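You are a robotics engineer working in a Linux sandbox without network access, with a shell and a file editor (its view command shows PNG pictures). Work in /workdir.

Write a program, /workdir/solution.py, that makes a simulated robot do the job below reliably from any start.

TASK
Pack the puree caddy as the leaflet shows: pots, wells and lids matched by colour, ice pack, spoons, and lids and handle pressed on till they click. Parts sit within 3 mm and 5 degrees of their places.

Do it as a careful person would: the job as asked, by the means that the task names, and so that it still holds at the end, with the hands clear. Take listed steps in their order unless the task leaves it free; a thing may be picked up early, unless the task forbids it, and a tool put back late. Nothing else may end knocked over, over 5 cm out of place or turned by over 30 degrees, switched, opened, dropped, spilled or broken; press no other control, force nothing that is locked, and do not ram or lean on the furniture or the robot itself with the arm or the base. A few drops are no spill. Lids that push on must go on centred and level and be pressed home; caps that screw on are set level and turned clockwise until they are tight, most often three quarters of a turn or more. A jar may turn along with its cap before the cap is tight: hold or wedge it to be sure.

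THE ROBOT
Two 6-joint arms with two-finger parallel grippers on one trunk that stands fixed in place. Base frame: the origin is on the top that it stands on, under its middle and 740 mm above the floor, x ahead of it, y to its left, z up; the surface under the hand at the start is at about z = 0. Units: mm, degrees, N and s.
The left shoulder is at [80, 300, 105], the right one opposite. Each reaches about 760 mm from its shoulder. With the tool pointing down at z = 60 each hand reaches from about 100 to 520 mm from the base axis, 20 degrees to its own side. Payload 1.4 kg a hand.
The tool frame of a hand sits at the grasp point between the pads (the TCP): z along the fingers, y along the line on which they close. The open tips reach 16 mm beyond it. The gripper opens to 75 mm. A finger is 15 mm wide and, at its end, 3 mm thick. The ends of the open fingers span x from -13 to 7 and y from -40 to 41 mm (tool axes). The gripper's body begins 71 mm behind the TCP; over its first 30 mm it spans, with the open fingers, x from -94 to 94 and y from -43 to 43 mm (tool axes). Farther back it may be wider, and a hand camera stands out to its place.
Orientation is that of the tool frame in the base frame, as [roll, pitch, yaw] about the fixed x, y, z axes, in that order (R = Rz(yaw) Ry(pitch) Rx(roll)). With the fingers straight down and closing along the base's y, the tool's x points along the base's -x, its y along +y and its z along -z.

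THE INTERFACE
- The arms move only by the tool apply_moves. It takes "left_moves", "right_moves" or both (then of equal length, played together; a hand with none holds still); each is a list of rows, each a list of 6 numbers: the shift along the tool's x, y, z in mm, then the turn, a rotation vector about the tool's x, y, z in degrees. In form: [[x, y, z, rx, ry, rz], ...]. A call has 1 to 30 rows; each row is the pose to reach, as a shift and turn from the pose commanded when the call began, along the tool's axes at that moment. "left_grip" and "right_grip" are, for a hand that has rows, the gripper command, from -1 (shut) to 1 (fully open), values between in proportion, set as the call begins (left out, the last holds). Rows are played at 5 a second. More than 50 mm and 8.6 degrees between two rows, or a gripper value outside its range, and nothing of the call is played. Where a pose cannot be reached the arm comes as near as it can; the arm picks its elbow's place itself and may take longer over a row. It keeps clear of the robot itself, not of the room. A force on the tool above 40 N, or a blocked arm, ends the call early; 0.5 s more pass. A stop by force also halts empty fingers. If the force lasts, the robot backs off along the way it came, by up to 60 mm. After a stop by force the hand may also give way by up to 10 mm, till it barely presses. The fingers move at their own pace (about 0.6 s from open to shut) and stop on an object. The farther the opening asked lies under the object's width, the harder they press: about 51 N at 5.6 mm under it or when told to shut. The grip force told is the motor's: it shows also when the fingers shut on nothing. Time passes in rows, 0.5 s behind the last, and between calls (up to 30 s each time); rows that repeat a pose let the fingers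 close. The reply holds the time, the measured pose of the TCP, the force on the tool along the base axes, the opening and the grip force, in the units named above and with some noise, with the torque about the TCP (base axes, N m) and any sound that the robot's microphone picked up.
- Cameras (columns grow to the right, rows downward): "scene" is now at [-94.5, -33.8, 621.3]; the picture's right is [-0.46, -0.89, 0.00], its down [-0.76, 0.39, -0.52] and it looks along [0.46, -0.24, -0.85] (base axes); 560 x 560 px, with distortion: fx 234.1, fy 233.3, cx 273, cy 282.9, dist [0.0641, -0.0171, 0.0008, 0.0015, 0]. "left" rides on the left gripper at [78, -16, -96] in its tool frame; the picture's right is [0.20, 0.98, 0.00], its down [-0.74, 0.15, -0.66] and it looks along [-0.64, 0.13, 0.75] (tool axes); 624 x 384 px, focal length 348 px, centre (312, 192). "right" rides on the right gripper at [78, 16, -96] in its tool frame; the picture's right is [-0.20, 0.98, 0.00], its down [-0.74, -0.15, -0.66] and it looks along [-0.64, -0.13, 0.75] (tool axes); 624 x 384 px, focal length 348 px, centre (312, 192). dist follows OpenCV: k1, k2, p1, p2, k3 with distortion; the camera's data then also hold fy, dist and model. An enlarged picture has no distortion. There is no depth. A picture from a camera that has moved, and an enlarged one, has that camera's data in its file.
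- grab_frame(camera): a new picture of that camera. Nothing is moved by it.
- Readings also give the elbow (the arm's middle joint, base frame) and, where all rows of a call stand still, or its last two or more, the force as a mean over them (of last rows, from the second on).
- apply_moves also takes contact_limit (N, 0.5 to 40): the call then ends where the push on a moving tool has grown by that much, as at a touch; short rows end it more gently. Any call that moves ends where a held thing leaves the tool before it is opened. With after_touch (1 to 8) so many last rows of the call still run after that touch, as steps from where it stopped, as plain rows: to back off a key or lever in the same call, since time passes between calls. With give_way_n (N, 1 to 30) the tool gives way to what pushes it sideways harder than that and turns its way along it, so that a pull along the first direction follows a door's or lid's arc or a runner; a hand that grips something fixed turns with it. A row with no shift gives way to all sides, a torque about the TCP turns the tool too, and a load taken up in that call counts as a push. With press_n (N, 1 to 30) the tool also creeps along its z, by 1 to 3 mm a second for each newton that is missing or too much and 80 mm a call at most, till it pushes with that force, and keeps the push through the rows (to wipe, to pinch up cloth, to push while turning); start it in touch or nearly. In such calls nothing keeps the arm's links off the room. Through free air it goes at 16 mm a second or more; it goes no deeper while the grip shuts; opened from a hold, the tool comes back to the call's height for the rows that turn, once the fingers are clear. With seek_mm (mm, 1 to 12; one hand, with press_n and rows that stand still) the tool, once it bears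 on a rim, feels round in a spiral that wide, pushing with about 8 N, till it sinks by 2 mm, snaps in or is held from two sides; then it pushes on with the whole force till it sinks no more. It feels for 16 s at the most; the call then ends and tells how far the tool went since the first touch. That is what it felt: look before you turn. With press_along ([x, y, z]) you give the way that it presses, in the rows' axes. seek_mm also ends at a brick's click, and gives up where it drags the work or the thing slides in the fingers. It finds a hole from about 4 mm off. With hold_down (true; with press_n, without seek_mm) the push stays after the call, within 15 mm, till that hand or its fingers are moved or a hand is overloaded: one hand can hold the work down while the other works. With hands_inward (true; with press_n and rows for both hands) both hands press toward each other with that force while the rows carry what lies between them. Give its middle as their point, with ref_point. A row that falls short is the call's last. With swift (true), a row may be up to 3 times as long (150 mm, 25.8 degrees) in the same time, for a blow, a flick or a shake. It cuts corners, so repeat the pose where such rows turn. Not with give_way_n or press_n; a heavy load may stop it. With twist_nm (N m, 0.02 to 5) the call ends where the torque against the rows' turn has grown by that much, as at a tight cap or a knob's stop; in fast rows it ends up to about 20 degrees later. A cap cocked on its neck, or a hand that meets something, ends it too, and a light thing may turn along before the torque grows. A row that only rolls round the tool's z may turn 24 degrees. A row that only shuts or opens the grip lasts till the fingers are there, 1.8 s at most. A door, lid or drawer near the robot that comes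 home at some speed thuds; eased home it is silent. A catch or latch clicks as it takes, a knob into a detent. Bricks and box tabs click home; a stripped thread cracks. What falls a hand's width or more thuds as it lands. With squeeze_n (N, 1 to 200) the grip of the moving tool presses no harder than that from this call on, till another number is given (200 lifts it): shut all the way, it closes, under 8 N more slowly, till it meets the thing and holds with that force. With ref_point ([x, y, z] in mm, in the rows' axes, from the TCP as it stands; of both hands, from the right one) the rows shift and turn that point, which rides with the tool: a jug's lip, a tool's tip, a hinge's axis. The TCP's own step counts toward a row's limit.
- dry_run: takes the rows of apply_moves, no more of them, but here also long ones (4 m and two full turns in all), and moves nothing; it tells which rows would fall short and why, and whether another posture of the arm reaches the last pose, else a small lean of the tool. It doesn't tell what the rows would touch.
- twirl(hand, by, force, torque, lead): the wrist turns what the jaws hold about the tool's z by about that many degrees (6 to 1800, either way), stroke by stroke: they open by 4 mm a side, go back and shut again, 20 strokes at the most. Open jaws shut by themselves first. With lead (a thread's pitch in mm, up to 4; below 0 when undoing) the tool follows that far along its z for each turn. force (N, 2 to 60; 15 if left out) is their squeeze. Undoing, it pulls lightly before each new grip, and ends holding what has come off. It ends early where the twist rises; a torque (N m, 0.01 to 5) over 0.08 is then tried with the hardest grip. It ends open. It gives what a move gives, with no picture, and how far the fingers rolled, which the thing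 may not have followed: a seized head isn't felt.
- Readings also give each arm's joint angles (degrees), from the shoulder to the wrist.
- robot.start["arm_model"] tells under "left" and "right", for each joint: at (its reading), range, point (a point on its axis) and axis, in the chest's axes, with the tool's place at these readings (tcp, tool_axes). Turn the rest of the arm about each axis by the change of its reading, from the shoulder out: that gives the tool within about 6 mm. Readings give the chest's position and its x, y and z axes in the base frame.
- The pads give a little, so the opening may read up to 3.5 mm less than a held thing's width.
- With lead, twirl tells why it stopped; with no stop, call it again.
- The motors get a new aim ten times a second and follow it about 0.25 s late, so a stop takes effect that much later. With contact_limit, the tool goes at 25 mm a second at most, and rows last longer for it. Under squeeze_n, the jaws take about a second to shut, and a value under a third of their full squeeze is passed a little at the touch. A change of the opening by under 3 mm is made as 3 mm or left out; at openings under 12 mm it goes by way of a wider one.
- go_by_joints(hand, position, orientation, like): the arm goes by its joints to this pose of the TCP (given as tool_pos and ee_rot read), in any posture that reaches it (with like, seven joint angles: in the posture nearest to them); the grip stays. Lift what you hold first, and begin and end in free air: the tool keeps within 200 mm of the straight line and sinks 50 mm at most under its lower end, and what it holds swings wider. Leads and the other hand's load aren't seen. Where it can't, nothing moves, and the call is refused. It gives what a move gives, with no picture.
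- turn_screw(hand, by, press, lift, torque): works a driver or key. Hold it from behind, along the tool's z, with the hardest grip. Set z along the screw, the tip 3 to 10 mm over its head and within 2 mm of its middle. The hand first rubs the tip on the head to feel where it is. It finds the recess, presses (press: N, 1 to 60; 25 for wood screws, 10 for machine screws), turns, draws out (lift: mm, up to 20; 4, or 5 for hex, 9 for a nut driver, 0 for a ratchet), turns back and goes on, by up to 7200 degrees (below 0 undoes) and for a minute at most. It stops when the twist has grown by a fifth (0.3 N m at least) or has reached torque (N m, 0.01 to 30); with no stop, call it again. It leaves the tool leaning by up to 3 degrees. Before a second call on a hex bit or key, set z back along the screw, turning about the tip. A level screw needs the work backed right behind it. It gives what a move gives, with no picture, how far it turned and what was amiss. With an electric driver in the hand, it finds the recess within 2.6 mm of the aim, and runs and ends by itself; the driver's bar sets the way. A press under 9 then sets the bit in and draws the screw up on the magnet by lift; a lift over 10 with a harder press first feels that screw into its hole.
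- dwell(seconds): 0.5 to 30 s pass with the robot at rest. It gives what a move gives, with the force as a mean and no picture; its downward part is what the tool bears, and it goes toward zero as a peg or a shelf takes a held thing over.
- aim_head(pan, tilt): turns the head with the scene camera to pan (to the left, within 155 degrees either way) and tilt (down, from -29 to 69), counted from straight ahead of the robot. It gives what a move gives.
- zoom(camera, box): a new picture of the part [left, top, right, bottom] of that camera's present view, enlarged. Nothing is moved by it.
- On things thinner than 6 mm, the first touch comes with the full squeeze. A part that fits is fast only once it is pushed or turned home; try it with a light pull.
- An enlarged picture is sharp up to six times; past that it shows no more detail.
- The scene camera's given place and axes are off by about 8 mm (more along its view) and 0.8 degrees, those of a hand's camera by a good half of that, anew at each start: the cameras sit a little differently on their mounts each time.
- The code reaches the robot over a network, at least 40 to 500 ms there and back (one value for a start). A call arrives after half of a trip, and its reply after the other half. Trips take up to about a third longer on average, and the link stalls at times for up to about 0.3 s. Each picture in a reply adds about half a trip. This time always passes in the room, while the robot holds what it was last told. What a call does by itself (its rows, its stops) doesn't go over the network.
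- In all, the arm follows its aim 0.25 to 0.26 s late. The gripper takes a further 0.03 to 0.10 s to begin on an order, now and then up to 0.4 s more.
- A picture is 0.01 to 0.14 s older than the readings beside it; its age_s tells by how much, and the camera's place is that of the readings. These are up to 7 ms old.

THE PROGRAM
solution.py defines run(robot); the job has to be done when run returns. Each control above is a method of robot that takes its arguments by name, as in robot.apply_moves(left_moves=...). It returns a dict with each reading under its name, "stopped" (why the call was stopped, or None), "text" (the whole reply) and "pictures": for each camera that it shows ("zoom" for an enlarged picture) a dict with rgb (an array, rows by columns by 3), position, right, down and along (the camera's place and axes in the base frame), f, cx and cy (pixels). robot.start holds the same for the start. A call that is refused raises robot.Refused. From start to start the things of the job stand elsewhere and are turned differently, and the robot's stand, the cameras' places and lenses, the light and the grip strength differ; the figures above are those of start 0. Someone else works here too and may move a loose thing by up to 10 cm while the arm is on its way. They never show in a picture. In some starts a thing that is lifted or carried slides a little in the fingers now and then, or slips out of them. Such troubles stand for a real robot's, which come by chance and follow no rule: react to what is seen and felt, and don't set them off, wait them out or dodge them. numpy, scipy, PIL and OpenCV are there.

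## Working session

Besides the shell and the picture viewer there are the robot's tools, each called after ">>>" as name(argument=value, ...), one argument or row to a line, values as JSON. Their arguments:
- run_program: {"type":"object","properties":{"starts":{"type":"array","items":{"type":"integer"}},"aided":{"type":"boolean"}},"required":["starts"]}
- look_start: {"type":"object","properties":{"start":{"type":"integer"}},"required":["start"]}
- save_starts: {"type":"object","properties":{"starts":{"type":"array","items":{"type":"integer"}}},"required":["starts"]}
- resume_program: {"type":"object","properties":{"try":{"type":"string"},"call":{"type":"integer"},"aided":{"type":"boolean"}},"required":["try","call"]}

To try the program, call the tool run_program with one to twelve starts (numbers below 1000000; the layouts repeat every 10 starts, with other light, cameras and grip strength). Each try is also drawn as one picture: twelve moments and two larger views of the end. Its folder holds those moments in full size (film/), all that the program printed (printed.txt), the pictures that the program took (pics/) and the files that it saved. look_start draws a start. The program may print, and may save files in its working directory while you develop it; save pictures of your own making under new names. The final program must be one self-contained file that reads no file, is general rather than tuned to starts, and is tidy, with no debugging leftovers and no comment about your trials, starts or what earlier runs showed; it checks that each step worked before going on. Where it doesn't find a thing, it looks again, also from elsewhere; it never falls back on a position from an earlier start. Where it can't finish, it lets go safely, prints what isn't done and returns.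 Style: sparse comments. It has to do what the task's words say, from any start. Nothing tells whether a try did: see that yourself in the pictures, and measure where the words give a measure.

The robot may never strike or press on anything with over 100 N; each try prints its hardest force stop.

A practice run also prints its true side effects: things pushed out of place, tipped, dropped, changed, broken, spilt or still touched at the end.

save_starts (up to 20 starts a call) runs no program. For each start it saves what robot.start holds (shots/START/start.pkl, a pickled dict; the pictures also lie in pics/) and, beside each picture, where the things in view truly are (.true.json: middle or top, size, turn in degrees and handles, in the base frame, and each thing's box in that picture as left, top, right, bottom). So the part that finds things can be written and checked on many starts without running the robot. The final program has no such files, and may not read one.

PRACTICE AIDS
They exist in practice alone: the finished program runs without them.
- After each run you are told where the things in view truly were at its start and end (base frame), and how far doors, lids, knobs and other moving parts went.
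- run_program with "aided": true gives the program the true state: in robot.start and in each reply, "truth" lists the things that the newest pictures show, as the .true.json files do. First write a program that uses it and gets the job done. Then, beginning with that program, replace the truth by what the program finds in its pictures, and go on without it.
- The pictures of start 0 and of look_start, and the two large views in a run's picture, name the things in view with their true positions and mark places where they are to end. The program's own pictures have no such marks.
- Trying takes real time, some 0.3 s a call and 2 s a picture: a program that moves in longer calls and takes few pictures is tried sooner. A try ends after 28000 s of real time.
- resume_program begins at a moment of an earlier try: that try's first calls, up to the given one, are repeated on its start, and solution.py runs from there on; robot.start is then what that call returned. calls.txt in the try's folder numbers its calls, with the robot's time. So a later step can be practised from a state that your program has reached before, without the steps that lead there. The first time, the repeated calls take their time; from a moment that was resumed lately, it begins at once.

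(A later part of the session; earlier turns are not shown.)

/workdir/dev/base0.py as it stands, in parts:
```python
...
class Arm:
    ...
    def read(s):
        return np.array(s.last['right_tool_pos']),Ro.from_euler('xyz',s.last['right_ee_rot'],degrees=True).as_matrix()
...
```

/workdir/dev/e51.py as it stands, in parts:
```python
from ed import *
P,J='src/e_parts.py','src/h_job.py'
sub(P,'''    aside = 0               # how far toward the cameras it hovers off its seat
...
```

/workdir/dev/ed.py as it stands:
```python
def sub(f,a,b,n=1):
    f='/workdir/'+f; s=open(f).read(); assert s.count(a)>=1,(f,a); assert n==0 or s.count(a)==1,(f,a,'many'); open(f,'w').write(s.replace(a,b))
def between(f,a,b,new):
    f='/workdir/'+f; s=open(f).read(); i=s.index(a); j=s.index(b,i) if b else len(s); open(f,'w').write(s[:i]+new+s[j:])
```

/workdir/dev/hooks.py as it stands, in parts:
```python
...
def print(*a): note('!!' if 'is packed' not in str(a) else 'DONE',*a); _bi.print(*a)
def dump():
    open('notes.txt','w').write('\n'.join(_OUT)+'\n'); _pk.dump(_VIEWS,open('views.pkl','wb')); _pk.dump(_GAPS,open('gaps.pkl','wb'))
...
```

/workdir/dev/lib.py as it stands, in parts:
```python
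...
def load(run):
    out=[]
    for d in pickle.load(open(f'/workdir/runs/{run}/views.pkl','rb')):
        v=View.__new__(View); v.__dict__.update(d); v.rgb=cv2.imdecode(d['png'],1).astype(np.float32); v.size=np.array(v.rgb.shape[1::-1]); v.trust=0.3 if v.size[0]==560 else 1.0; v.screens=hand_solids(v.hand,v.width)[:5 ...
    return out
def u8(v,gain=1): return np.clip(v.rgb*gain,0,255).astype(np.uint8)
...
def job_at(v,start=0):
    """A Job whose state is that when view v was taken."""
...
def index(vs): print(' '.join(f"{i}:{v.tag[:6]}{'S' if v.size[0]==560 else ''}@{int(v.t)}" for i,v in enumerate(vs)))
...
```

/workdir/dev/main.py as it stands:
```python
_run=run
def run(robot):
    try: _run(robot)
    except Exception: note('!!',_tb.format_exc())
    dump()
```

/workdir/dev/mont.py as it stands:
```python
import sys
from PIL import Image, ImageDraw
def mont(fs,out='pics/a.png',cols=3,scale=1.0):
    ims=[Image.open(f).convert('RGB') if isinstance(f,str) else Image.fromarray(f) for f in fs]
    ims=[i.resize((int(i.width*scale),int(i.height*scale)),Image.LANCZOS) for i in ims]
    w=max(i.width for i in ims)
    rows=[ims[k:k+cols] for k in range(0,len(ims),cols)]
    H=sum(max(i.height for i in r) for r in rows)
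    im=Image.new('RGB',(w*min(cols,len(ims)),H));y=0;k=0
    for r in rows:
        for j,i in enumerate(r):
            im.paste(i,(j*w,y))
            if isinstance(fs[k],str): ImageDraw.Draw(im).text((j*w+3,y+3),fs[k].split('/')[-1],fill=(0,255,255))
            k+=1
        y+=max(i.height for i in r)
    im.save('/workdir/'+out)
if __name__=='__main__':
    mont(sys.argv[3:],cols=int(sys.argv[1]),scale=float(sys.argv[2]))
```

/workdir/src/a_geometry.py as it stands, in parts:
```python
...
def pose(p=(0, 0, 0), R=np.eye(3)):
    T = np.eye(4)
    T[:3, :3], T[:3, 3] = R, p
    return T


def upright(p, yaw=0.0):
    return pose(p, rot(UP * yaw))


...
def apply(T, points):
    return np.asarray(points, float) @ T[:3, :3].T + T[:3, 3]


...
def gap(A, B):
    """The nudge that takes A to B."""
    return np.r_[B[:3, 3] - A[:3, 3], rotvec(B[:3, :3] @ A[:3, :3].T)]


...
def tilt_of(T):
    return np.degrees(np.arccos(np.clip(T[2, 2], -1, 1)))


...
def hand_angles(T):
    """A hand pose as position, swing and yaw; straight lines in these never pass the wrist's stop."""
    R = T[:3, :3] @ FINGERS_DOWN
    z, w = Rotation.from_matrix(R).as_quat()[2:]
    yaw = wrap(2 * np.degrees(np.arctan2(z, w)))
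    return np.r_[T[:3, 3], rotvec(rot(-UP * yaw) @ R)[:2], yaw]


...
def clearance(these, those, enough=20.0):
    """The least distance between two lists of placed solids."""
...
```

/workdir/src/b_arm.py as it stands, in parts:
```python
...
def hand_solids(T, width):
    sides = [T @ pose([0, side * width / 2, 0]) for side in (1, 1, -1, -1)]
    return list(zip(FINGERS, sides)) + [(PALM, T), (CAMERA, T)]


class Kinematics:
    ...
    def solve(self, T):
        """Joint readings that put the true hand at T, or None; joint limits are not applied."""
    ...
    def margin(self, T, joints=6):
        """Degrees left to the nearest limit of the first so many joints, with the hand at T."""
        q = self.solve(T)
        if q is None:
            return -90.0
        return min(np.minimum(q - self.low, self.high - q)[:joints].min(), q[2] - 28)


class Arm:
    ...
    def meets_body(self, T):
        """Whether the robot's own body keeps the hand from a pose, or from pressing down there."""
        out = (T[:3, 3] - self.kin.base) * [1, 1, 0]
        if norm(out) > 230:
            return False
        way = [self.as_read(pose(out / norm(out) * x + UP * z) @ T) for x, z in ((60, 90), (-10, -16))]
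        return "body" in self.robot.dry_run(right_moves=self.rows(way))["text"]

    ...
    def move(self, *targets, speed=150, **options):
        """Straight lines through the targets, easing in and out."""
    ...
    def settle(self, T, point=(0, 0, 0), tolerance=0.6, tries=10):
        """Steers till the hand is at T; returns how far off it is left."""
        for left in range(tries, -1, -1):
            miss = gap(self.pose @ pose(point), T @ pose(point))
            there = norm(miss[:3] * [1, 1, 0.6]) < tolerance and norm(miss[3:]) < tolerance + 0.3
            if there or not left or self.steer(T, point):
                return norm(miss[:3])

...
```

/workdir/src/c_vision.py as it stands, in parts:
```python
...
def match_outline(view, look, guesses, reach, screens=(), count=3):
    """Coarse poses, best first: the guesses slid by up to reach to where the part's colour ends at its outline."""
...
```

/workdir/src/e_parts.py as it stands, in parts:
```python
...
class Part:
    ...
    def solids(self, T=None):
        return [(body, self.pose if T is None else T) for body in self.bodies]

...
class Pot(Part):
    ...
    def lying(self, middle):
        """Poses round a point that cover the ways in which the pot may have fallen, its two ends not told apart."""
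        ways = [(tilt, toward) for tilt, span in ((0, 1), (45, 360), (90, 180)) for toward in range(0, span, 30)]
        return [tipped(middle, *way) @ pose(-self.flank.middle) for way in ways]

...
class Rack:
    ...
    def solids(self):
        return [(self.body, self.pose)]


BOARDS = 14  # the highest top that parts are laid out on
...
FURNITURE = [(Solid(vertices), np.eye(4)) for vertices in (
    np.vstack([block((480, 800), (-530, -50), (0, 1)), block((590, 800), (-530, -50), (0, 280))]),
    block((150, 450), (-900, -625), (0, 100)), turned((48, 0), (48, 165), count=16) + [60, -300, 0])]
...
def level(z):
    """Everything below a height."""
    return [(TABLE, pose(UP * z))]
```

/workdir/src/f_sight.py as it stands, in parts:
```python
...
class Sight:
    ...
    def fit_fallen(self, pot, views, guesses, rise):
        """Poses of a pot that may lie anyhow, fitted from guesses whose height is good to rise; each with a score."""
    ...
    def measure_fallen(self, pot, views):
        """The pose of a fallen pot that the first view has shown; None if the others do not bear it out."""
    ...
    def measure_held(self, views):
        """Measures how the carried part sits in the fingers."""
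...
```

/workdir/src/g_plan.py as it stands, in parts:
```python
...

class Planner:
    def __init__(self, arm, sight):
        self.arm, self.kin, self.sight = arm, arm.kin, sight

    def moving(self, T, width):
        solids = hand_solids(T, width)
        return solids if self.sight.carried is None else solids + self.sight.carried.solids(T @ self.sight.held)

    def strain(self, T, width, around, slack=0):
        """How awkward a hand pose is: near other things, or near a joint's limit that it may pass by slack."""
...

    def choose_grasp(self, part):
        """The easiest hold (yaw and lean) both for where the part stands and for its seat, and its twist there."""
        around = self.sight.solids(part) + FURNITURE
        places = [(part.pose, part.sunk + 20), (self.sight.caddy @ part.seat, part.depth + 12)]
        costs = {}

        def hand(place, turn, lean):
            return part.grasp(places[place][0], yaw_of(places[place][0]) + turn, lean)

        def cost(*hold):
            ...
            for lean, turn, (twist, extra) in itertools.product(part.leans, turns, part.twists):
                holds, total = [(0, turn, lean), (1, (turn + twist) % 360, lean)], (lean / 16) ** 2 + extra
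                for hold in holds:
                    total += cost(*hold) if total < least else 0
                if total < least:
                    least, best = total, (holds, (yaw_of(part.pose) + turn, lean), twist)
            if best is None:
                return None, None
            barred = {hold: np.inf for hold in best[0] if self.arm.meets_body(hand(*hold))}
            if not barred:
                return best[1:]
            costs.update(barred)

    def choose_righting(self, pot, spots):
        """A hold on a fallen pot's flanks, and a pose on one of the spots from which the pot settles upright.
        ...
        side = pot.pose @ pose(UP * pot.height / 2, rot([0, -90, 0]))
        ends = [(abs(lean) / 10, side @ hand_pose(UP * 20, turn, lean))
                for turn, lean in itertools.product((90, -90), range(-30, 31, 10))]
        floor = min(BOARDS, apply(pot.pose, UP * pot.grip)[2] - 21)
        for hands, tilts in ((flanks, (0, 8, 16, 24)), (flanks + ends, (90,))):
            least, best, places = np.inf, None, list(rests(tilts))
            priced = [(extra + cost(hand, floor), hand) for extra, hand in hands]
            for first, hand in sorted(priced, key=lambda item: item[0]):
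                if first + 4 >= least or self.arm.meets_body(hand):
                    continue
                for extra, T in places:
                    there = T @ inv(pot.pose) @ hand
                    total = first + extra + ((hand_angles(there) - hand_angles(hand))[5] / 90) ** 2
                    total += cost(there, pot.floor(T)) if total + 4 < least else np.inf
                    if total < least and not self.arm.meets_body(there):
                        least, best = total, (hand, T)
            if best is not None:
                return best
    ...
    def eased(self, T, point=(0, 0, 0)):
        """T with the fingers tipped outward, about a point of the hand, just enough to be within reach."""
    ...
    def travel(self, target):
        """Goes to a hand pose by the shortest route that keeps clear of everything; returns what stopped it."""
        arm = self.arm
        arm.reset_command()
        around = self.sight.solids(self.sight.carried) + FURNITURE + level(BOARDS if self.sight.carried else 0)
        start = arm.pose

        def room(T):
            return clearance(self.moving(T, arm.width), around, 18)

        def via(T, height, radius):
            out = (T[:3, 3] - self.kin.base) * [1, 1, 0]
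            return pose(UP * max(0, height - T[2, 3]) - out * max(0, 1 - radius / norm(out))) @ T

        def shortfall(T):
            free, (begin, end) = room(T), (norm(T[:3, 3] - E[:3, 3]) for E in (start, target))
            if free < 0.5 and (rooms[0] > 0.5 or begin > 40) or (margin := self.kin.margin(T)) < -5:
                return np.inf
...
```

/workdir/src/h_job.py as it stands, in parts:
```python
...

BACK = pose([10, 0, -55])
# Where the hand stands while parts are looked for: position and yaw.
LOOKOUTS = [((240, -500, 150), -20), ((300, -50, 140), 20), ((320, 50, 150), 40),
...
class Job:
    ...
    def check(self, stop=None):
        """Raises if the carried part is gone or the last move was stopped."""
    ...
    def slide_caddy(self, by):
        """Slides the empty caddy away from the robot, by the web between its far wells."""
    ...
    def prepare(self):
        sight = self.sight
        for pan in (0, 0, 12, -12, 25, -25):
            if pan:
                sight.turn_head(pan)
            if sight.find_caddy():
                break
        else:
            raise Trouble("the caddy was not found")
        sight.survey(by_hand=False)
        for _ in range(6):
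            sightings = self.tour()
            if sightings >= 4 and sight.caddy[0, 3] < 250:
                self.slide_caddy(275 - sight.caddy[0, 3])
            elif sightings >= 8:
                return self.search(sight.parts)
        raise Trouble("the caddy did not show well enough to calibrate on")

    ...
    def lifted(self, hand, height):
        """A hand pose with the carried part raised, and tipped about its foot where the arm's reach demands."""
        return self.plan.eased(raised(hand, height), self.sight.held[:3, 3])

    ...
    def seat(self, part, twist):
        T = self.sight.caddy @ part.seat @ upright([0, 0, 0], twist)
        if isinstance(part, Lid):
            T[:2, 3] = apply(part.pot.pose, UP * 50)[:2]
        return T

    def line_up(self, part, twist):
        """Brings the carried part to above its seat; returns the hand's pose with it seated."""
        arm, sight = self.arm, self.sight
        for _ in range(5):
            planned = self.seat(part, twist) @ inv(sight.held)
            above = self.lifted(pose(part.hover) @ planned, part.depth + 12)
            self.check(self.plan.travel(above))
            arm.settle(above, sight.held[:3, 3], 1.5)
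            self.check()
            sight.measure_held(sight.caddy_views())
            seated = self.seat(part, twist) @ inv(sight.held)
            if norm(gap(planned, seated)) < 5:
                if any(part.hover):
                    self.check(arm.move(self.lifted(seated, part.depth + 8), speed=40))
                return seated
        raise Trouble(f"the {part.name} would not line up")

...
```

View /workdir/runs/046_start618/film.png

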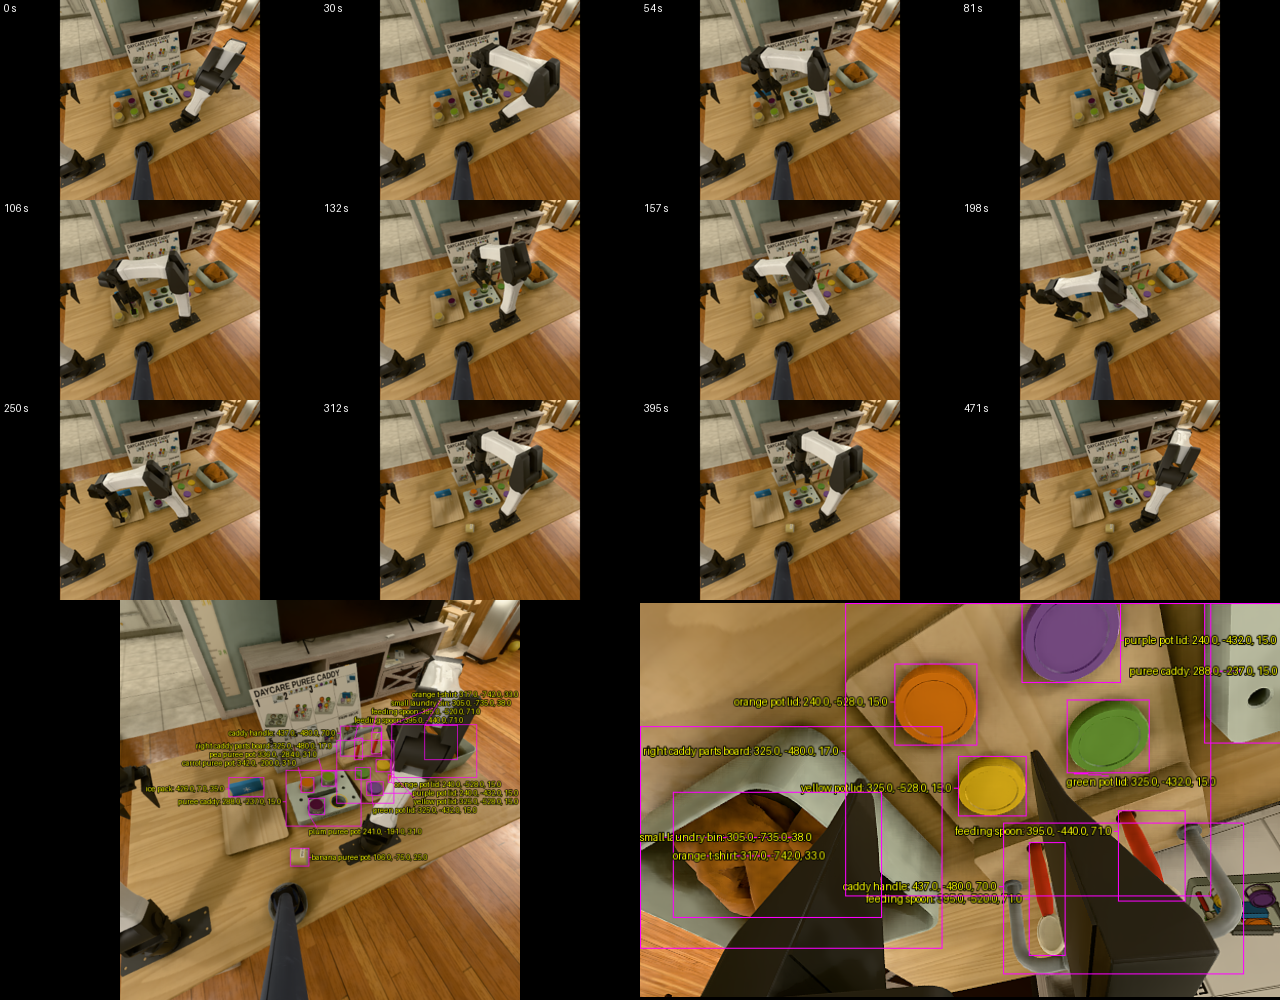

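```bash
cd /workdir/dev && cat src_dummy 2>/dev/null; cat ../src/a_geometry.py | sed -n 60,165p; cat > t_way.py <<'E'
from lib import *
vs=load('046_start627')
v=vs[-1]; print(v.tag,v.t,v.carried)
j=job_at(v,7); s=j.sight; p=s.carried
for q in s.parts: q.packed=q.name not in('near spoon','handle')
views=vs[-2:]; views[0].screens=hand_solids(v.hand,v.width)[:5]; views[1].screens=j.arm.solids()
s.measure_held(views)
planned=j.seat(p,0)@inv(s.held); above=j.lifted(planned,p.depth+12)
around=s.solids(p)+FURNITURE+level(BOARDS)
print('start',hand_angles(j.arm.pose),'target',hand_angles(above),'caddy',s.caddy[:3,3])
for T in (j.arm.pose,above):
    print('room',clearance(j.plan.moving(T,v.width),around,18),'margin',j.arm.kin.margin(T),j.arm.kin.solve(T),[round(clearance(j.plan.moving(T,v.width),[a],18),1) for a in around])
print(j.arm.kin.low,j.arm.kin.high)
E
python3 t_way.py
```

```text
def gap(A, B):
    """The nudge that takes A to B."""
    return np.r_[B[:3, 3] - A[:3, 3], rotvec(B[:3, :3] @ A[:3, :3].T)]


def raised(T, height):
    return pose(UP * height) @ T


def bearing(vector):
    return np.degrees(np.arctan2(vector[1], vector[0]))


def yaw_of(T):
    return bearing(T[:, 0])


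def tilt_of(T):
    return np.degrees(np.arccos(np.clip(T[2, 2], -1, 1)))


def wrap(angle, period=360.0):
    return (angle + period / 2) % period - period / 2


def hand_pose(p, yaw, lean=0.0):
    """Fingers down, the camera looking along yaw, the tips leaning that way too."""
    return from_hand_angles(np.r_[p, 0, -lean, yaw])


def hand_angles(T):
    """A hand pose as position, swing and yaw; straight lines in these never pass the wrist's stop."""
    R = T[:3, :3] @ FINGERS_DOWN
    z, w = Rotation.from_matrix(R).as_quat()[2:]
    yaw = wrap(2 * np.degrees(np.arctan2(z, w)))
    return np.r_[T[:3, 3], rotvec(rot(-UP * yaw) @ R)[:2], yaw]


def from_hand_angles(x):
    return pose(x[:3], rot(UP * x[5]) @ rot([x[3], x[4], 0]) @ FINGERS_DOWN)


def circle(radius, z=0.0, count=48):
    a = np.linspace(0, 2 * np.pi, count, endpoint=False)
    return np.c_[radius * np.cos(a), radius * np.sin(a), np.full(count, z)]


def turned(*profile, count=48):
    """Vertices of a body of revolution, from (radius, z) pairs."""
    return np.vstack([circle(r, z, count) for r, z in profile])


def block(x, y, z, rounding=0.0):
    """Vertices of a box over three (low, high) ranges."""
    corners = np.array(list(itertools.product(*[(a + rounding, b - rounding) for a, b in (x, y, z)])), float)
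    if not rounding:
        return corners
    ball = turned(*[(np.cos(a), np.sin(a)) for a in np.radians(np.arange(-90, 91, 30))], count=12)
    return (corners[:, None] + rounding * ball).reshape(-1, 3)


def rod(a, b, radius):
    """Vertices of a cylinder between two points of the x-z plane."""
    a, b = np.array([a[0], 0, a[1]]), np.array([b[0], 0, b[1]])
    ring = circle(radius, count=24) @ rot([0, np.degrees(np.arctan2(*(b - a)[::2])), 0]).T
    return np.vstack([a + ring, b + ring])


class Solid:
    """A convex body."""

    def __init__(self, vertices):
        hull = ConvexHull(vertices)
        self.vertices = vertices[hull.vertices]
        self.faces = np.unique(hull.equations.round(4), axis=0)
        self.middle = np.r_[(vertices.min(0) + vertices.max(0)) / 2, 1]
        self.radius = norm(vertices - self.middle[:3], axis=1).max()

    def hides(self, points, eye, grow):
        """Which of the points the body hides from the eye."""
        start = points @ self.faces[:, :3].T + self.faces[:, 3] - grow
        rate = (eye - points) @ self.faces[:, :3].T
        cross = -start / np.where(abs(rate) < 1e-9, 1e-9, rate)
        enter = np.where(rate <= -1e-9, cross, 0).max(1).clip(0)
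        leave = np.where(rate > -1e-9, cross, 1).min(1)
        return enter < leave


def clearance(these, those, enough=20.0):
    """The least distance between two lists of placed solids."""
    these, those = ([apply(T, solid.vertices) for solid, T in group] for group in (these, those))
    boxes = np.array([[b.min(0), b.max(0)] for b in those])
    for a in these:
        apart = norm(np.maximum(boxes[:, 0] - a.max(0), a.min(0) - boxes[:, 1]).clip(0), axis=1)
        for i in np.argsort(apart):
            if apart[i] >= enough:
                break
            first = np.arange(len(a) + len(those[i])) < len(a)
            weights = np.vstack([np.vstack([a - a[0], a[0] - those[i]]).T, 2e3 * first, 2e3 * ~first])
            enough = min(enough, nnls(weights, np.array([0, 0, 0, 2e3, 2e3]), maxiter=5000)[1])
    return enough


track_caddy 497.2 near spoon
start [ 151.78 -303.92  140.36   23.52   -8.68  -97.28] target [ 148.52 -300.28  143.31   24.76   -9.85  -97.73] caddy [ 253.78 -216.43   30.  ]
room 5.839313205571335 margin 0.9284395639750045 [-30.83 -61.76 132.65  87.07  87.15  63.98] [5.8, 18, 18, 18, 18, 18, 18, 18, 18, 18, 18, 18, 18, 18, 18, 18, 18, 18, 18, 18, 18, 18, 18, 18, 18, 18, 18, 18, 18, 18, 18, 6.0, 18]
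room 4.5358963243820405 margin -0.3627484308408384 [-18.99 -63.74 132.06  88.36  93.2   74.9 ] [9.7, 18, 18, 18, 18, 18, 18, 18, 18, 18, 18, 18, 18, 18, 18, 18, 18, 18, 18, 18, 18, 18, 18, 18, 18, 18, 18, 18, 18, 18, 18, 4.5, 18]
[-148.  -88.    2.  -88.    2. -118.] [173. 118. 175.  88. 178. 118.]
```

```bash
cd /workdir/dev && cat >> t_way.py <<'E'
for T in (j.arm.pose,above):
    E=j.plan.eased(T); print('eased',hand_angles(E),clearance(j.plan.moving(E,v.width),around,18),j.arm.kin.margin(E))
print('held',s.held[:3,3],hand_angles(planned), j.arm.kin.margin(planned))
for h in (0,10,20,28,36): 
    T=j.lifted(planned,h); print(h,hand_angles(T),round(clearance(j.plan.moving(T,v.width),FURNITURE,18),1),round(j.arm.kin.margin(T),1))
print(j.arm.kin.base)
for dx in (-5,0,5,10,15,20):
  for dy in (-15,0,15,30):
    c=pose([dx,-dy,0]); T=j.lifted(c@planned,36); E=j.plan.eased(T)
    print('x %.0f y %.0f'%tuple((c@s.caddy)[:2,3]),'tip %.0f room %.1f margin %.1f | eased again: room %.1f'%(norm(hand_angles(T)[3:5]),clearance(j.plan.moving(T,v.width),FURNITURE,18),j.arm.kin.margin(T),clearance(j.plan.moving(E,v.width),FURNITURE,18)))
E
python3 t_way.py
```

```text
track_caddy 497.2 near spoon
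start [ 151.78 -303.92  140.36   23.52   -8.68  -97.28] target [ 148.52 -300.28  143.31   24.76   -9.85  -97.73] caddy [ 253.78 -216.43   30.  ]
room 5.839313205571335 margin 0.9284395639750045 [-30.83 -61.76 132.65  87.07  87.15  63.98] [5.8, 18, 18, 18, 18, 18, 18, 18, 18, 18, 18, 18, 18, 18, 18, 18, 18, 18, 18, 18, 18, 18, 18, 18, 18, 18, 18, 18, 18, 18, 18, 6.0, 18]
room 4.5358963243820405 margin -0.3627484308408384 [-18.99 -63.74 132.06  88.36  93.2   74.9 ] [9.7, 18, 18, 18, 18, 18, 18, 18, 18, 18, 18, 18, 18, 18, 18, 18, 18, 18, 18, 18, 18, 18, 18, 18, 18, 18, 18, 18, 18, 18, 18, 4.5, 18]
[-148.  -88.    2.  -88.    2. -118.] [173. 118. 175.  88. 178. 118.]
eased [ 151.78 -303.92  140.36   25.59   -8.47  -97.48] 4.328556164000695 1.2220947448709865
eased [ 148.52 -300.28  143.31   28.12   -9.33  -98.12] 1.9825767198509399 0.4728780449106722
held [ 13.6   -1.17 110.28] [ 194.33 -300.37  116.58    0.32  -12.7   -94.98] 1.5515801136160405
0 [ 185.13 -300.35  116.32    5.12  -12.26  -95.51] 18 2.5
10 [ 146.85 -300.27  116.56   25.71   -9.7   -97.84] 0.0 2.4
20 [ 147.17 -300.28  126.7    25.53   -9.73  -97.82] 0.0 1.5
28 [ 149.3  -300.28  135.65   24.32   -9.91  -97.68] 0.4 0.4
36 [ 148.52 -300.28  143.31   24.76   -9.85  -97.73] 4.5 -0.4
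[  60.2 -300.1   64. ]
x 249 y -201 tip 24 room 4.0 margin -2.7 | eased again: room 4.0
x 249 y -216 tip 24 room 8.0 margin -1.9 | eased again: room 4.5
x 249 y -231 tip 27 room 5.0 margin -0.2 | eased again: room 2.7
x 249 y -246 tip 30 room 0.0 margin 1.9 | eased again: room 0.0
x 254 y -201 tip 23 room 10.4 margin -2.1 | eased again: room 6.4
x 254 y -216 tip 27 room 4.5 margin -0.4 | eased again: room 2.0
x 254 y -231 tip 29 room 1.6 margin 1.2 | eased again: room 0.2
x 254 y -246 tip 29 room 6.4 margin 2.5 | eased again: room 6.4
x 259 y -201 tip 26 room 6.5 margin -0.5 | eased again: room 3.7
x 259 y -216 tip 27 room 5.9 margin 0.7 | eased again: room 4.0
x 259 y -231 tip 30 room 1.3 margin 2.3 | eased again: room 0.7
x 259 y -246 tip 25 room 16.8 margin 2.6 | eased again: room 16.8
x 264 y -201 tip 29 room 2.6 margin 1.0 | eased again: room 2.6
x 264 y -216 tip 29 room 3.6 margin 2.0 | eased again: room 2.8
x 264 y -231 tip 27 room 10.1 margin 2.6 | eased again: room 10.1
x 264 y -246 tip 21 room 18.0 margin 2.6 | eased again: room 18.0
x 269 y -201 tip 29 room 5.0 margin 2.0 | eased again: room 3.2
x 269 y -216 tip 28 room 7.3 margin 2.6 | eased again: room 7.3
x 269 y -231 tip 23 room 18.0 margin 2.6 | eased again: room 18.0
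x 269 y -246 tip 19 room 18.0 margin 2.5 | eased again: room 18.0
x 274 y -201 tip 27 room 8.6 margin 2.6 | eased again: room 8.6
x 274 y -216 tip 24 room 18.0 margin 2.6 | eased again: room 18.0
x 274 y -231 tip 20 room 18.0 margin 2.6 | eased again: room 18.0
x 274 y -246 tip 17 room 18.0 margin 2.6 | eased again: room 18.0
```

```bash
cd /workdir/dev && cat > t_way2.py <<'E'
from lib import *
vs=load('046_start618')
k=[i for i,v in enumerate(vs) if 262<v.t<290]; print([(i,vs[i].tag,int(vs[i].t)) for i in k])
looks=[vs[i] for i in k if vs[i].tag in('look_round','<listcomp>')]
v=looks[-1]; j=job_at(v,8); s=j.sight; p=j.P['banana pot']
spots=[vs[i] for i in k if vs[i].tag=='spot_fallen']
for w in spots: w.screens=job_at(w,8).arm.solids()
found=[]
for w,place in zip(spots,itertools.product((170, 370), (50, -150, -350), [35])):
    found+=[(sc,w,T) for sc,T in s.fit_fallen(p,[w],match_outline(w,p.flank,p.lying(place),125,s.solids(p),4),4)]
_,w,p.pose=max(found,key=lambda x:x[0])
p.pose=s.measure_fallen(p,[w]+looks); print(p.pose)
pickle.dump((p.pose,k[-1]),open('/tmp/p618.pkl','wb'))
j.arm.meets_body=lambda T: norm((T[:3,3]-j.arm.kin.base)[:2])<230 and hand_angles(T)[4]<-27
sp=[np.array(x) for x in ([351,63,14],[257,-24,14],[341,-33,14],[265,70,14],[258,38,14])]+list(apply(s.caddy, [[-88, 0, 0], [88, 0, 0]]))
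hand,rest=j.plan.choose_righting(p,sp)
print('hand',hand_angles(hand),'rest',rest[:3,3],tilt_of(rest),'there',hand_angles(rest@inv(p.pose)@hand))
around=s.solids()+FURNITURE+level(0)
for T in (j.arm.pose,hand,hand@BACK,j.plan.eased(hand@BACK)):
    print(hand_angles(T),'room',round(clearance(hand_solids(T,75),around,18),1),'margin',round(j.arm.kin.margin(T),1),j.arm.kin.solve(T))
mont([u8(x,1.2) for x in [w]+looks],cols=2)
E
python3 t_way2.py
```

```text
[(79, 'spot_fallen', 272), (80, 'spot_fallen', 272), (81, 'spot_fallen', 272), (82, 'spot_fallen', 272), (83, 'spot_fallen', 272), (84, 'spot_fallen', 272), (85, 'look_round', 279), (86, 'look_round', 282), (87, 'look_round', 285)]
[[ -0.     0.91  -0.42 137.62]
 [ -0.01  -0.42  -0.91 -55.49]
 [ -1.     0.     0.01  25.26]
 [  0.     0.     0.     1.  ]]
hand [118.21 -97.01  28.81  -0.   -25.    64.94] rest [345.04  65.17  20.89] 15.999999999999995 there [354.    61.91  65.86  -0.    48.6  160.  ]
[120.86 -75.57 134.53   0.29  -0.17 133.67] room 18 margin 5.2 [ 82.96  -2.43 104.83  82.83  89.44 -48.85]
[118.21 -97.01  28.81  -0.   -25.    64.94] room 11.8 margin 28.9 [ 75.49 -23.54 146.12  37.73  94.02  11.48]
[ 104.52 -126.27   74.43   -0.    -25.     64.94] room 0.0 margin 33.6 [ 77.72 -34.65 140.77  54.42  94.96  13.51]
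[ 104.52 -126.27   74.43   -0.    -25.     64.94] room 0.0 margin 33.6 [ 77.72 -34.65 140.77  54.42  94.96  13.51]
```

View /workdir/pics/a.png

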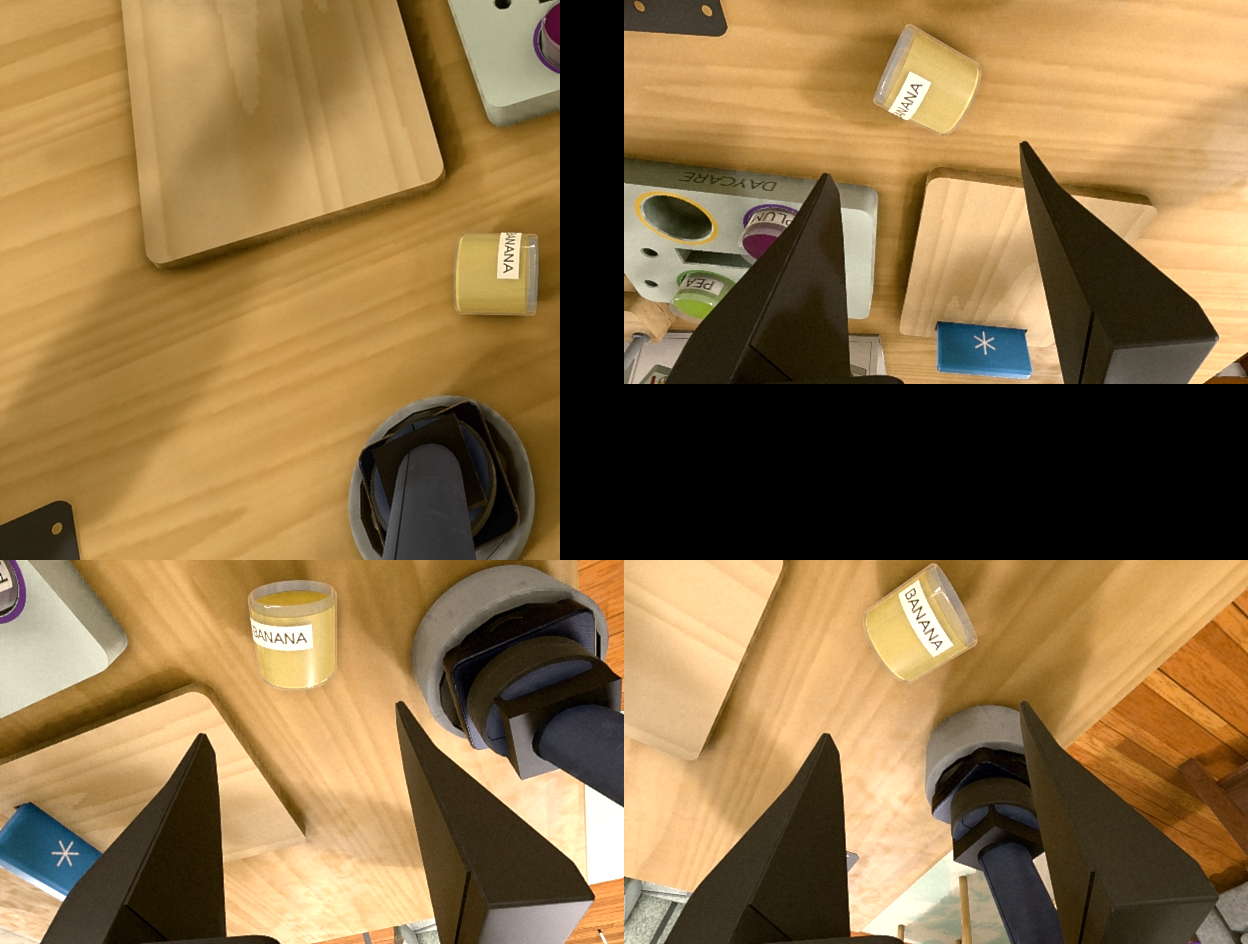

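```bash
cd /workdir/dev && python3 - <<'E'
from lib import *
import re
out=[]
for d in sorted(glob.glob('/workdir/runs/0[34]*_start*/notes.txt')):
    t=open(d).read(); c=re.findall(r'\d cal \[(.*?),(.*?),30\.\] (\S+) (\d+)',t)
    if not c or '== near spoon' not in t: continue
    x,y,yaw=map(float,c[-1][:3]); h=apply(upright([x,y,30],yaw),[100,-52,0])
    part=t[t.index('== near spoon'):].split('== handle')[0]
    out.append((round(norm(h[:2]-[60,-300])),x,y,d.split('/')[-2],'slid' in t,part.count('lower False'),part.count('SHORT'),part.count('Trying'),'DONE' in t))
for o in sorted(out)[:16]: print(o)
print(len(out), [o for o in out if o[4]])
E
```

```text
(133, 253.7, -216.4, '046_start627', False, 1, 0, 7, False)
(155, 260.9, -241.4, '038_start404', False, 0, 0, 0, True)
(156, 261.6, -241.1, '037_start304', False, 0, 0, 0, True)
(157, 262.1, -242.1, '046_start614', False, 0, 0, 0, True)
(157, 262.5, -242.3, '044_start604', False, 0, 0, 0, True)
(157, 262.7, -242.4, '030_start214', False, 0, 0, 0, True)
(158, 264.4, -229.1, '044_start603', False, 0, 0, 0, True)
(158, 264.4, -228.4, '038_start403', False, 0, 0, 0, True)
(158, 268.1, -229.2, '044_start600', True, 0, 0, 0, True)
(162, 274.7, -237.0, '038_start405', False, 0, 0, 0, True)
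(162, 277.1, -234.7, '037_start302', False, 0, 0, 0, True)
(162, 277.5, -233.9, '038_start402', False, 0, 0, 0, True)
(163, 275.0, -238.7, '046_start615', False, 0, 0, 0, True)
(163, 277.5, -234.1, '046_start612', False, 1, 0, 0, True)
(163, 277.6, -235.2, '041_start502', False, 0, 0, 0, True)
(164, 276.3, -237.6, '044_start605', False, 0, 0, 0, True)
41 [(158, 268.1, -229.2, '044_start600', True, 0, 0, 0, True)]
```

```bash
cd /workdir/dev && PYTHONPATH=. python3 - <<'E'
from ed import *
sub('src/h_job.py',"""BACK = pose([10, 0, -55])
""","")
sub('src/g_plan.py',"""class Planner:
""","""BACK = pose([10, 0, -55])  # where the hand stands off from a hold


class Planner:
""")
sub('src/g_plan.py',"""    def choose_grasp(self, part):
""","""    def has_way_in(self, T, width, around):
        return clearance(hand_solids(self.eased(T @ BACK), width), around, 3) > 2

    def choose_grasp(self, part):
""")
sub('src/g_plan.py',"""            barred = {hold: np.inf for hold in best[0] if self.arm.meets_body(hand(*hold))}
""","""            barred = {hold: np.inf for hold in best[0] if self.arm.meets_body(hand(*hold))}
            if not self.has_way_in(hand(*best[0][0]), min(75, part.width + 30), around):
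                barred[best[0][0]] = np.inf
""")
sub('src/g_plan.py',"""                if first + 4 >= least or self.arm.meets_body(hand):
""","""                if first + 4 >= least or not self.has_way_in(hand, 75, around) or self.arm.meets_body(hand):
""")
sub('src/h_job.py',"""            if sightings >= 4 and sight.caddy[0, 3] < 250:
                self.slide_caddy(275 - sight.caddy[0, 3])
""","""            nearest_hole = apply(sight.caddy, [100, -52, 0]) - self.arm.kin.base
            cramped_by = max(272 - sight.caddy[0, 3], 172 - norm(nearest_hole[:2]))
            if sightings >= 4 and cramped_by > 22:
                self.slide_caddy(cramped_by)
""")
sub('src/h_job.py',"""            self.check(self.plan.travel(above))
            arm.settle(above""","""            if norm(gap(arm.pose, above)) > 10:
                self.check(self.plan.travel(above))
            arm.settle(above""")
E
sed -i 's/^hand,rest=j.plan.choose_righting(p,sp)/hand,rest=j.plan.choose_righting(p,sp)/' t_way2.py; python3 t_way2.py | tail -5; grep -n "" ../runs/046_start618/calls.txt | sed -n 1,3p; awk '$0 ~ /2[56][0-9]\.[0-9] s/' ../runs/046_start618/calls.txt | tail -12 | cut -c1-160
```

```text
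hand [118.34 -96.73  29.22  -0.   -20.    64.94] rest [335.04 -30.83  20.89] 15.999999999999995 there [343.55 -33.93  65.68  -0.    53.6  160.  ]
[120.86 -75.57 134.53   0.29  -0.17 133.67] room 18 margin 5.2 [ 82.96  -2.43 104.83  82.83  89.44 -48.85]
[118.34 -96.73  29.22  -0.   -20.    64.94] room 12.1 margin 33.1 [ 74.68 -18.39 141.91  41.74  92.88  11.05]
[ 106.39 -122.29   77.48   -0.    -20.     64.94] room 7.0 margin 30.6 [ 76.26 -28.26 136.25  57.4   93.42  12.54]
[ 106.39 -122.29   77.48   -0.    -20.     64.94] room 7.0 margin 30.6 [ 76.26 -28.26 136.25  57.4   93.42  12.54]
1:1 0.1 s zoom
2:2 0.6 s zoom
3:3 0.8 s zoom
216 250.6 s zoom
217 251.6 s apply_moves
218 252.6 s apply_moves
219 254.9 s apply_moves
220 256.3 s apply_moves
221 256.4 s zoom
222 256.5 s zoom
223 261.8 s apply_moves
224 263.2 s apply_moves
225 265.1 s apply_moves
226 266.9 s apply_moves
227 268.7 s apply_moves
```

```bash
cd /workdir/dev && PYTHONPATH=. python3 - <<'E'
from ed import *
sub('src/h_job.py',"""            if norm(gap(arm.pose, above)) > 10:
                self.check(self.plan.travel(above))
            arm.settle(above""","""            self.check(self.plan.travel(above))
            arm.settle(above""")
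sub('src/g_plan.py',"""        start = arm.pose

        def room(T):""","""        start = arm.pose
        if norm(gap(start, target)) < 8:
            return arm.move(target)

        def room(T):""")
E
./build.sh dev/main.py; ls main*.py
```

```text
main.py
main_turn.py
```

>>> run_program(
  starts=[618,627],
)

```text
start 618: the program ran to its end; ended at 545 s after 486 calls; force stops 0; side effects: none; picture: runs/047_start618/film.png
truly, at the start (base frame, mm): puree caddy middle [288.0, -237.0, 15.0], turned -95.0 degrees; carrot puree pot middle [331.0, 65.0, 39.0], turned -121.0 degrees; pea puree pot middle [237.0, -22.0, 39.0], turned -101.0 degrees; plum puree pot middle [321.0, -31.0, 39.0], turned -81.0 degrees; banana puree pot middle [246.0, 73.0, 39.0], turned -61.0 degrees; ice pack middle [426.0, 7.0, 35.0], turned -96.0 degrees; feeding spoon middle [395.0, -440.0, 71.0], turned -90.0 degrees; feeding spoon middle [395.0, -520.0, 71.0], turned -90.0 degrees; orange pot lid middle [240.0, -528.0, 15.0], turned -90.0 degrees; green pot lid middle [325.0, -432.0, 15.0], turned -90.0 degrees; purple pot lid middle [240.0, -432.0, 15.0], turned -90.0 degrees; yellow pot lid middle [325.0, -528.0, 15.0], turned -90.0 degrees; caddy handle middle [437.0, -480.0, 70.0], turned -90.0 degrees; right caddy parts board middle [325.0, -480.0, 17.0], turned -90.0 degrees; small laundry bin middle [305.0, -735.0, 38.0], turned -90.0 degrees; orange t-shirt middle [317.0, -742.0, 33.0], its own corners (two of the hem, then the upper outer ends) [[262.0, -773.0, 6.0], [273.0, -707.0, 6.0], [298.0, -658.0, 8.0], [345.0, -766.0, 5.0]], the middle of its top edge [317.0, -680.0, 31.0], 21% lying open
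truly, at the end (base frame, mm): puree caddy middle [288.0, -237.0, 15.0], turned -95.0 degrees; carrot puree pot middle [340.0, -200.0, 31.0], turned -95.0 degrees; pea puree pot middle [334.0, -283.0, 31.0], turned -96.0 degrees; plum puree pot middle [241.0, -192.0, 31.0], turned -95.0 degrees; banana puree pot middle [235.0, -275.0, 31.0], turned -93.0 degrees; ice pack middle [419.0, -19.0, 24.0], turned -85.0 degrees; feeding spoon middle [395.0, -440.0, 71.0], turned -90.0 degrees; feeding spoon middle [395.0, -520.0, 71.0], turned -90.0 degrees; orange pot lid middle [340.0, -200.0, 55.0], turned -34.0 degrees; green pot lid middle [334.0, -283.0, 55.0], turned -70.0 degrees; purple pot lid middle [241.0, -192.0, 55.0], turned -11.0 degrees; yellow pot lid middle [235.0, -275.0, 55.0], turned -109.0 degrees; caddy handle middle [437.0, -480.0, 70.0], turned -90.0 degrees; right caddy parts board middle [325.0, -480.0, 17.0], turned -90.0 degrees; small laundry bin middle [305.0, -735.0, 38.0], turned -90.0 degrees; orange t-shirt middle [317.0, -742.0, 33.0], its own corners (two of the hem, then the upper outer ends) [[262.0, -773.0, 6.0], [273.0, -707.0, 6.0], [298.0, -658.0, 8.0], [345.0, -766.0, 5.0]], the middle of its top edge [317.0, -680.0, 31.0], 21% lying open
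Trying again: the ice pack slipped out of the fingers.
Trying again: the ice pack is not between the fingers.
Trying again: the ice pack is not between the fingers.
Trying again: the ice pack is not between the fingers.
Trying again: the ice pack is not between the fingers.
Trying again: the ice pack is not between the fingers.
Trying again: the ice pack is not between the fingers.
Stopped: the ice pack could not be packed.
Not packed: ice pack, far spoon, near spoon, handle.

start 627: the program ran to its end; ended at 597 s after 551 calls; force stops 0; side effects: none; picture: runs/047_start627/film.png
truly, at the start (base frame, mm): puree caddy middle [290.0, -225.0, 15.0], turned -96.0 degrees; carrot puree pot middle [330.0, 66.0, 39.0], turned -116.0 degrees; pea puree pot middle [244.0, -29.0, 39.0], turned -96.0 degrees; plum puree pot middle [329.0, -30.0, 39.0], turned -76.0 degrees; banana puree pot middle [245.0, 67.0, 39.0], turned -56.0 degrees; ice pack middle [429.0, 16.0, 35.0], turned -91.0 degrees; feeding spoon middle [376.0, -431.0, 71.0], turned -89.0 degrees; feeding spoon middle [378.0, -511.0, 71.0], turned -89.0 degrees; orange pot lid middle [223.0, -522.0, 15.0], turned -89.0 degrees; green pot lid middle [306.0, -425.0, 15.0], turned -89.0 degrees; purple pot lid middle [221.0, -426.0, 15.0], turned -89.0 degrees; yellow pot lid middle [308.0, -521.0, 15.0], turned -89.0 degrees; caddy handle middle [419.0, -471.0, 70.0], turned -89.0 degrees; right caddy parts board middle [307.0, -473.0, 17.0], turned -89.0 degrees; small laundry bin middle [305.0, -735.0, 38.0], turned -90.0 degrees; orange t-shirt middle [317.0, -742.0, 33.0], its own corners (two of the hem, then the upper outer ends) [[262.0, -773.0, 6.0], [273.0, -707.0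, 6.0], [298.0, -658.0, 8.0], [345.0, -766.0, 5.0]], the middle of its top edge [317.0, -680.0, 31.0], 21% lying open
truly, at the end (base frame, mm): puree caddy middle [290.0, -226.0, 15.0], turned -96.0 degrees; carrot puree pot middle [344.0, -188.0, 31.0], turned -96.0 degrees; pea puree pot middle [336.0, -272.0, 31.0], turned -97.0 degrees; plum puree pot middle [244.0, -180.0, 31.0], turned -97.0 degrees; banana puree pot middle [237.0, -262.0, 31.0], turned -97.0 degrees; ice pack middle [290.0, -226.0, 37.0], turned -96.0 degrees; feeding spoon middle [228.0, -320.0, 66.0], turned -96.0 degrees; feeding spoon middle [332.0, -330.0, 66.0], turned -96.0 degrees; orange pot lid middle [344.0, -188.0, 55.0], turned -29.0 degrees; green pot lid middle [336.0, -272.0, 55.0], turned -69.0 degrees; purple pot lid middle [244.0, -180.0, 55.0], turned -9.0 degrees; yellow pot lid middle [237.0, -262.0, 55.0], turned -49.0 degrees; caddy handle middle [290.0, -226.0, 67.0], turned -96.0 degrees; right caddy parts board middle [307.0, -473.0, 17.0], turned -89.0 degrees; small laundry bin middle [305.0, -735.0, 38.0], turned -90.0 degrees; orange t-shirt middle [317.0, -742.0, 33.0], its own corners (two of the hem, then the upper outer ends) [[262.0, -773.0, 6.0], [273.0, -707.0, 6.0], [298.0, -658.0, 8.0], [345.0, -766.0, 5.0]], the middle of its top edge [317.0, -680.0, 31.0], 21% lying open
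The caddy is packed.
```

```bash
cd /workdir && for d in runs/0*; do f=$d/printed.txt; [ -f $f ] || continue; n=$(grep -c "slipped\|left the tool\|lost" $f); forced=$(grep -c "_drop\|_slip\|FORCE" $d/solution.py); [ $n -gt 0 ] && echo "$(basename $d) forced=$forced: $(grep -o 'the [a-z ]* slipped' $f | sed 's/the //;s/ slipped//' | tr '\n' ',')"; done; echo full runs: $(grep -l "caddy is packed" runs/*/printed.txt | wc -l); grep -A14 "== ice" runs/047_start618/notes.txt | head -24 | cut -c1-220; grep -h "left the tool" runs/*/notes.txt | sed 's/.*stopped in//;s/(right hand).*one//' | head -40
```

```text
012_start0 forced=0: plum pot,
013_start1 forced=0: banana pot,
014_start7 forced=0: banana pot,
024_start117 forced=0: banana pot,
030_start200 forced=0: plum pot,
036_start7 forced=4: carrot pot,
037_start301 forced=0: banana pot,
037_start304 forced=0: yellow lid,ice pack,
037_start305 forced=0: banana pot,
040_start500 forced=0: plum pot,green lid,
044_start600 forced=0: yellow lid,
045_start5 forced=0: plum pot,
046_start615 forced=0: pea pot,
046_start618 forced=0: banana pot,banana pot,
047_start618 forced=0: ice pack,
full runs: 75
 420 == ice pack [448.1,5.3,3.3] -96.79 yaw 83 lean 30 twist 0
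 437   measure_held [0.8,-0.6,-0.7,-0.4,-0.,0.3]
 442 !! STOP stopped in row 6 (right hand): the held thing left the tool; the commanded pose is now the measured one [369.3,-76.4,128.8] [0.3,0.3,0.6] 0.00
 443 !! Trying again: the ice pack slipped out of the fingers.
 449 survey cart[360,-202,6,-96] peat[354,-286,6,-96] plut[261,-195,6,-95] bant[254,-278,6,-93] orad[360,-203,49,-34] gred[354,-286,49,-75] purd[260,-195,49,-15] yeld[255,-278,49,-114] icek[430,-22,4,-86] farn[415,-442,1
 449 == ice pack [429.7,-22.5,4.] -85.65 yaw 94 lean 30 twist 0
 461 !! Trying again: the ice pack is not between the fingers.
 466 == ice pack [429.8,-22.5,4.] -85.39 yaw 94 lean 30 twist 0
 474 !! Trying again: the ice pack is not between the fingers.
 479 == ice pack [429.8,-22.4,4.] -85.37 yaw 94 lean 30 twist 0
 487 !! Trying again: the ice pack is not between the fingers.
 492 == ice pack [429.8,-22.4,4.] -85.35 yaw 94 lean 30 twist 0
 502 !! Trying again: the ice pack is not between the fingers.
 508 == ice pack [429.8,-22.4,4.] -85.36 yaw 94 lean 30 twist 0
 523 !! Trying again: the ice pack is not between the fingers.
 528 == ice pack [429.8,-22.4,4.] -85.35 yaw 94 lean 30 twist 0
 536 !! Trying again: the ice pack is not between the fingers.
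 539 !! Stopped: the ice pack could not be packed.
 545 !! Not packed: ice pack, far spoon, near spoon, handle.
 row 6  [252.7,-139.5,110.6] [0.5,-0.2,-0.1] 0.00
 row 5  [216.6,-29.5,128.6] [0.3,0.5,0.] 23.50
 row 5  [217.9,-17.9,125.4] [0.6,2.9,0.4] 24.40
 row 8  [222.3,-101.9,128.5] [0.6,-1.4,1.] 20.90
 row 8  [321.9,-189.9,104.5] [2.6,1.1,1.5] 20.40
 row 9  [197.3,-19.4,98.4] [1.3,1.8,1.5] 17.40
 row 6  [314.3,-20.7,147.8] [1.6,2.4,1.1] 25.50
 row 2  [384.7,-109.4,84.2] [-0.3,-0.4,-0.5] 24.70
 row 7  [216.1,-105.,129.4] [-2.5,-3.5,-1.9] 24.90
 row 8  [235.4,-404.5,148.7] [0.9,0.5,0.] 0.00
 row 8  [314.6,-101.5,149.4] [-0.1,-0.2,1.1] 0.00
 row 7  [203.7,-87.7,129.9] [1.4,1.4,1.9] 20.30
 row 8  [244.,-422.6,150.7] [-0.1,0.1,0.1] 0.00
 row 2  [229.1,-194.4,73.6] [-2.6,-1.8,-1.9] 44.50
 row 6  [239.6,-128.5,128.3] [-0.5,0.5,0.1] 14.60
 row 5  [238.1,-30.5,128.6] [0.1,0.,-0.8] 23.90
 row 8  [234.8,-140.1,130.1] [-0.5,1.2,-0.1] 21.50
 row 6  [369.3,-76.4,128.8] [0.3,0.3,0.6] 0.00
```

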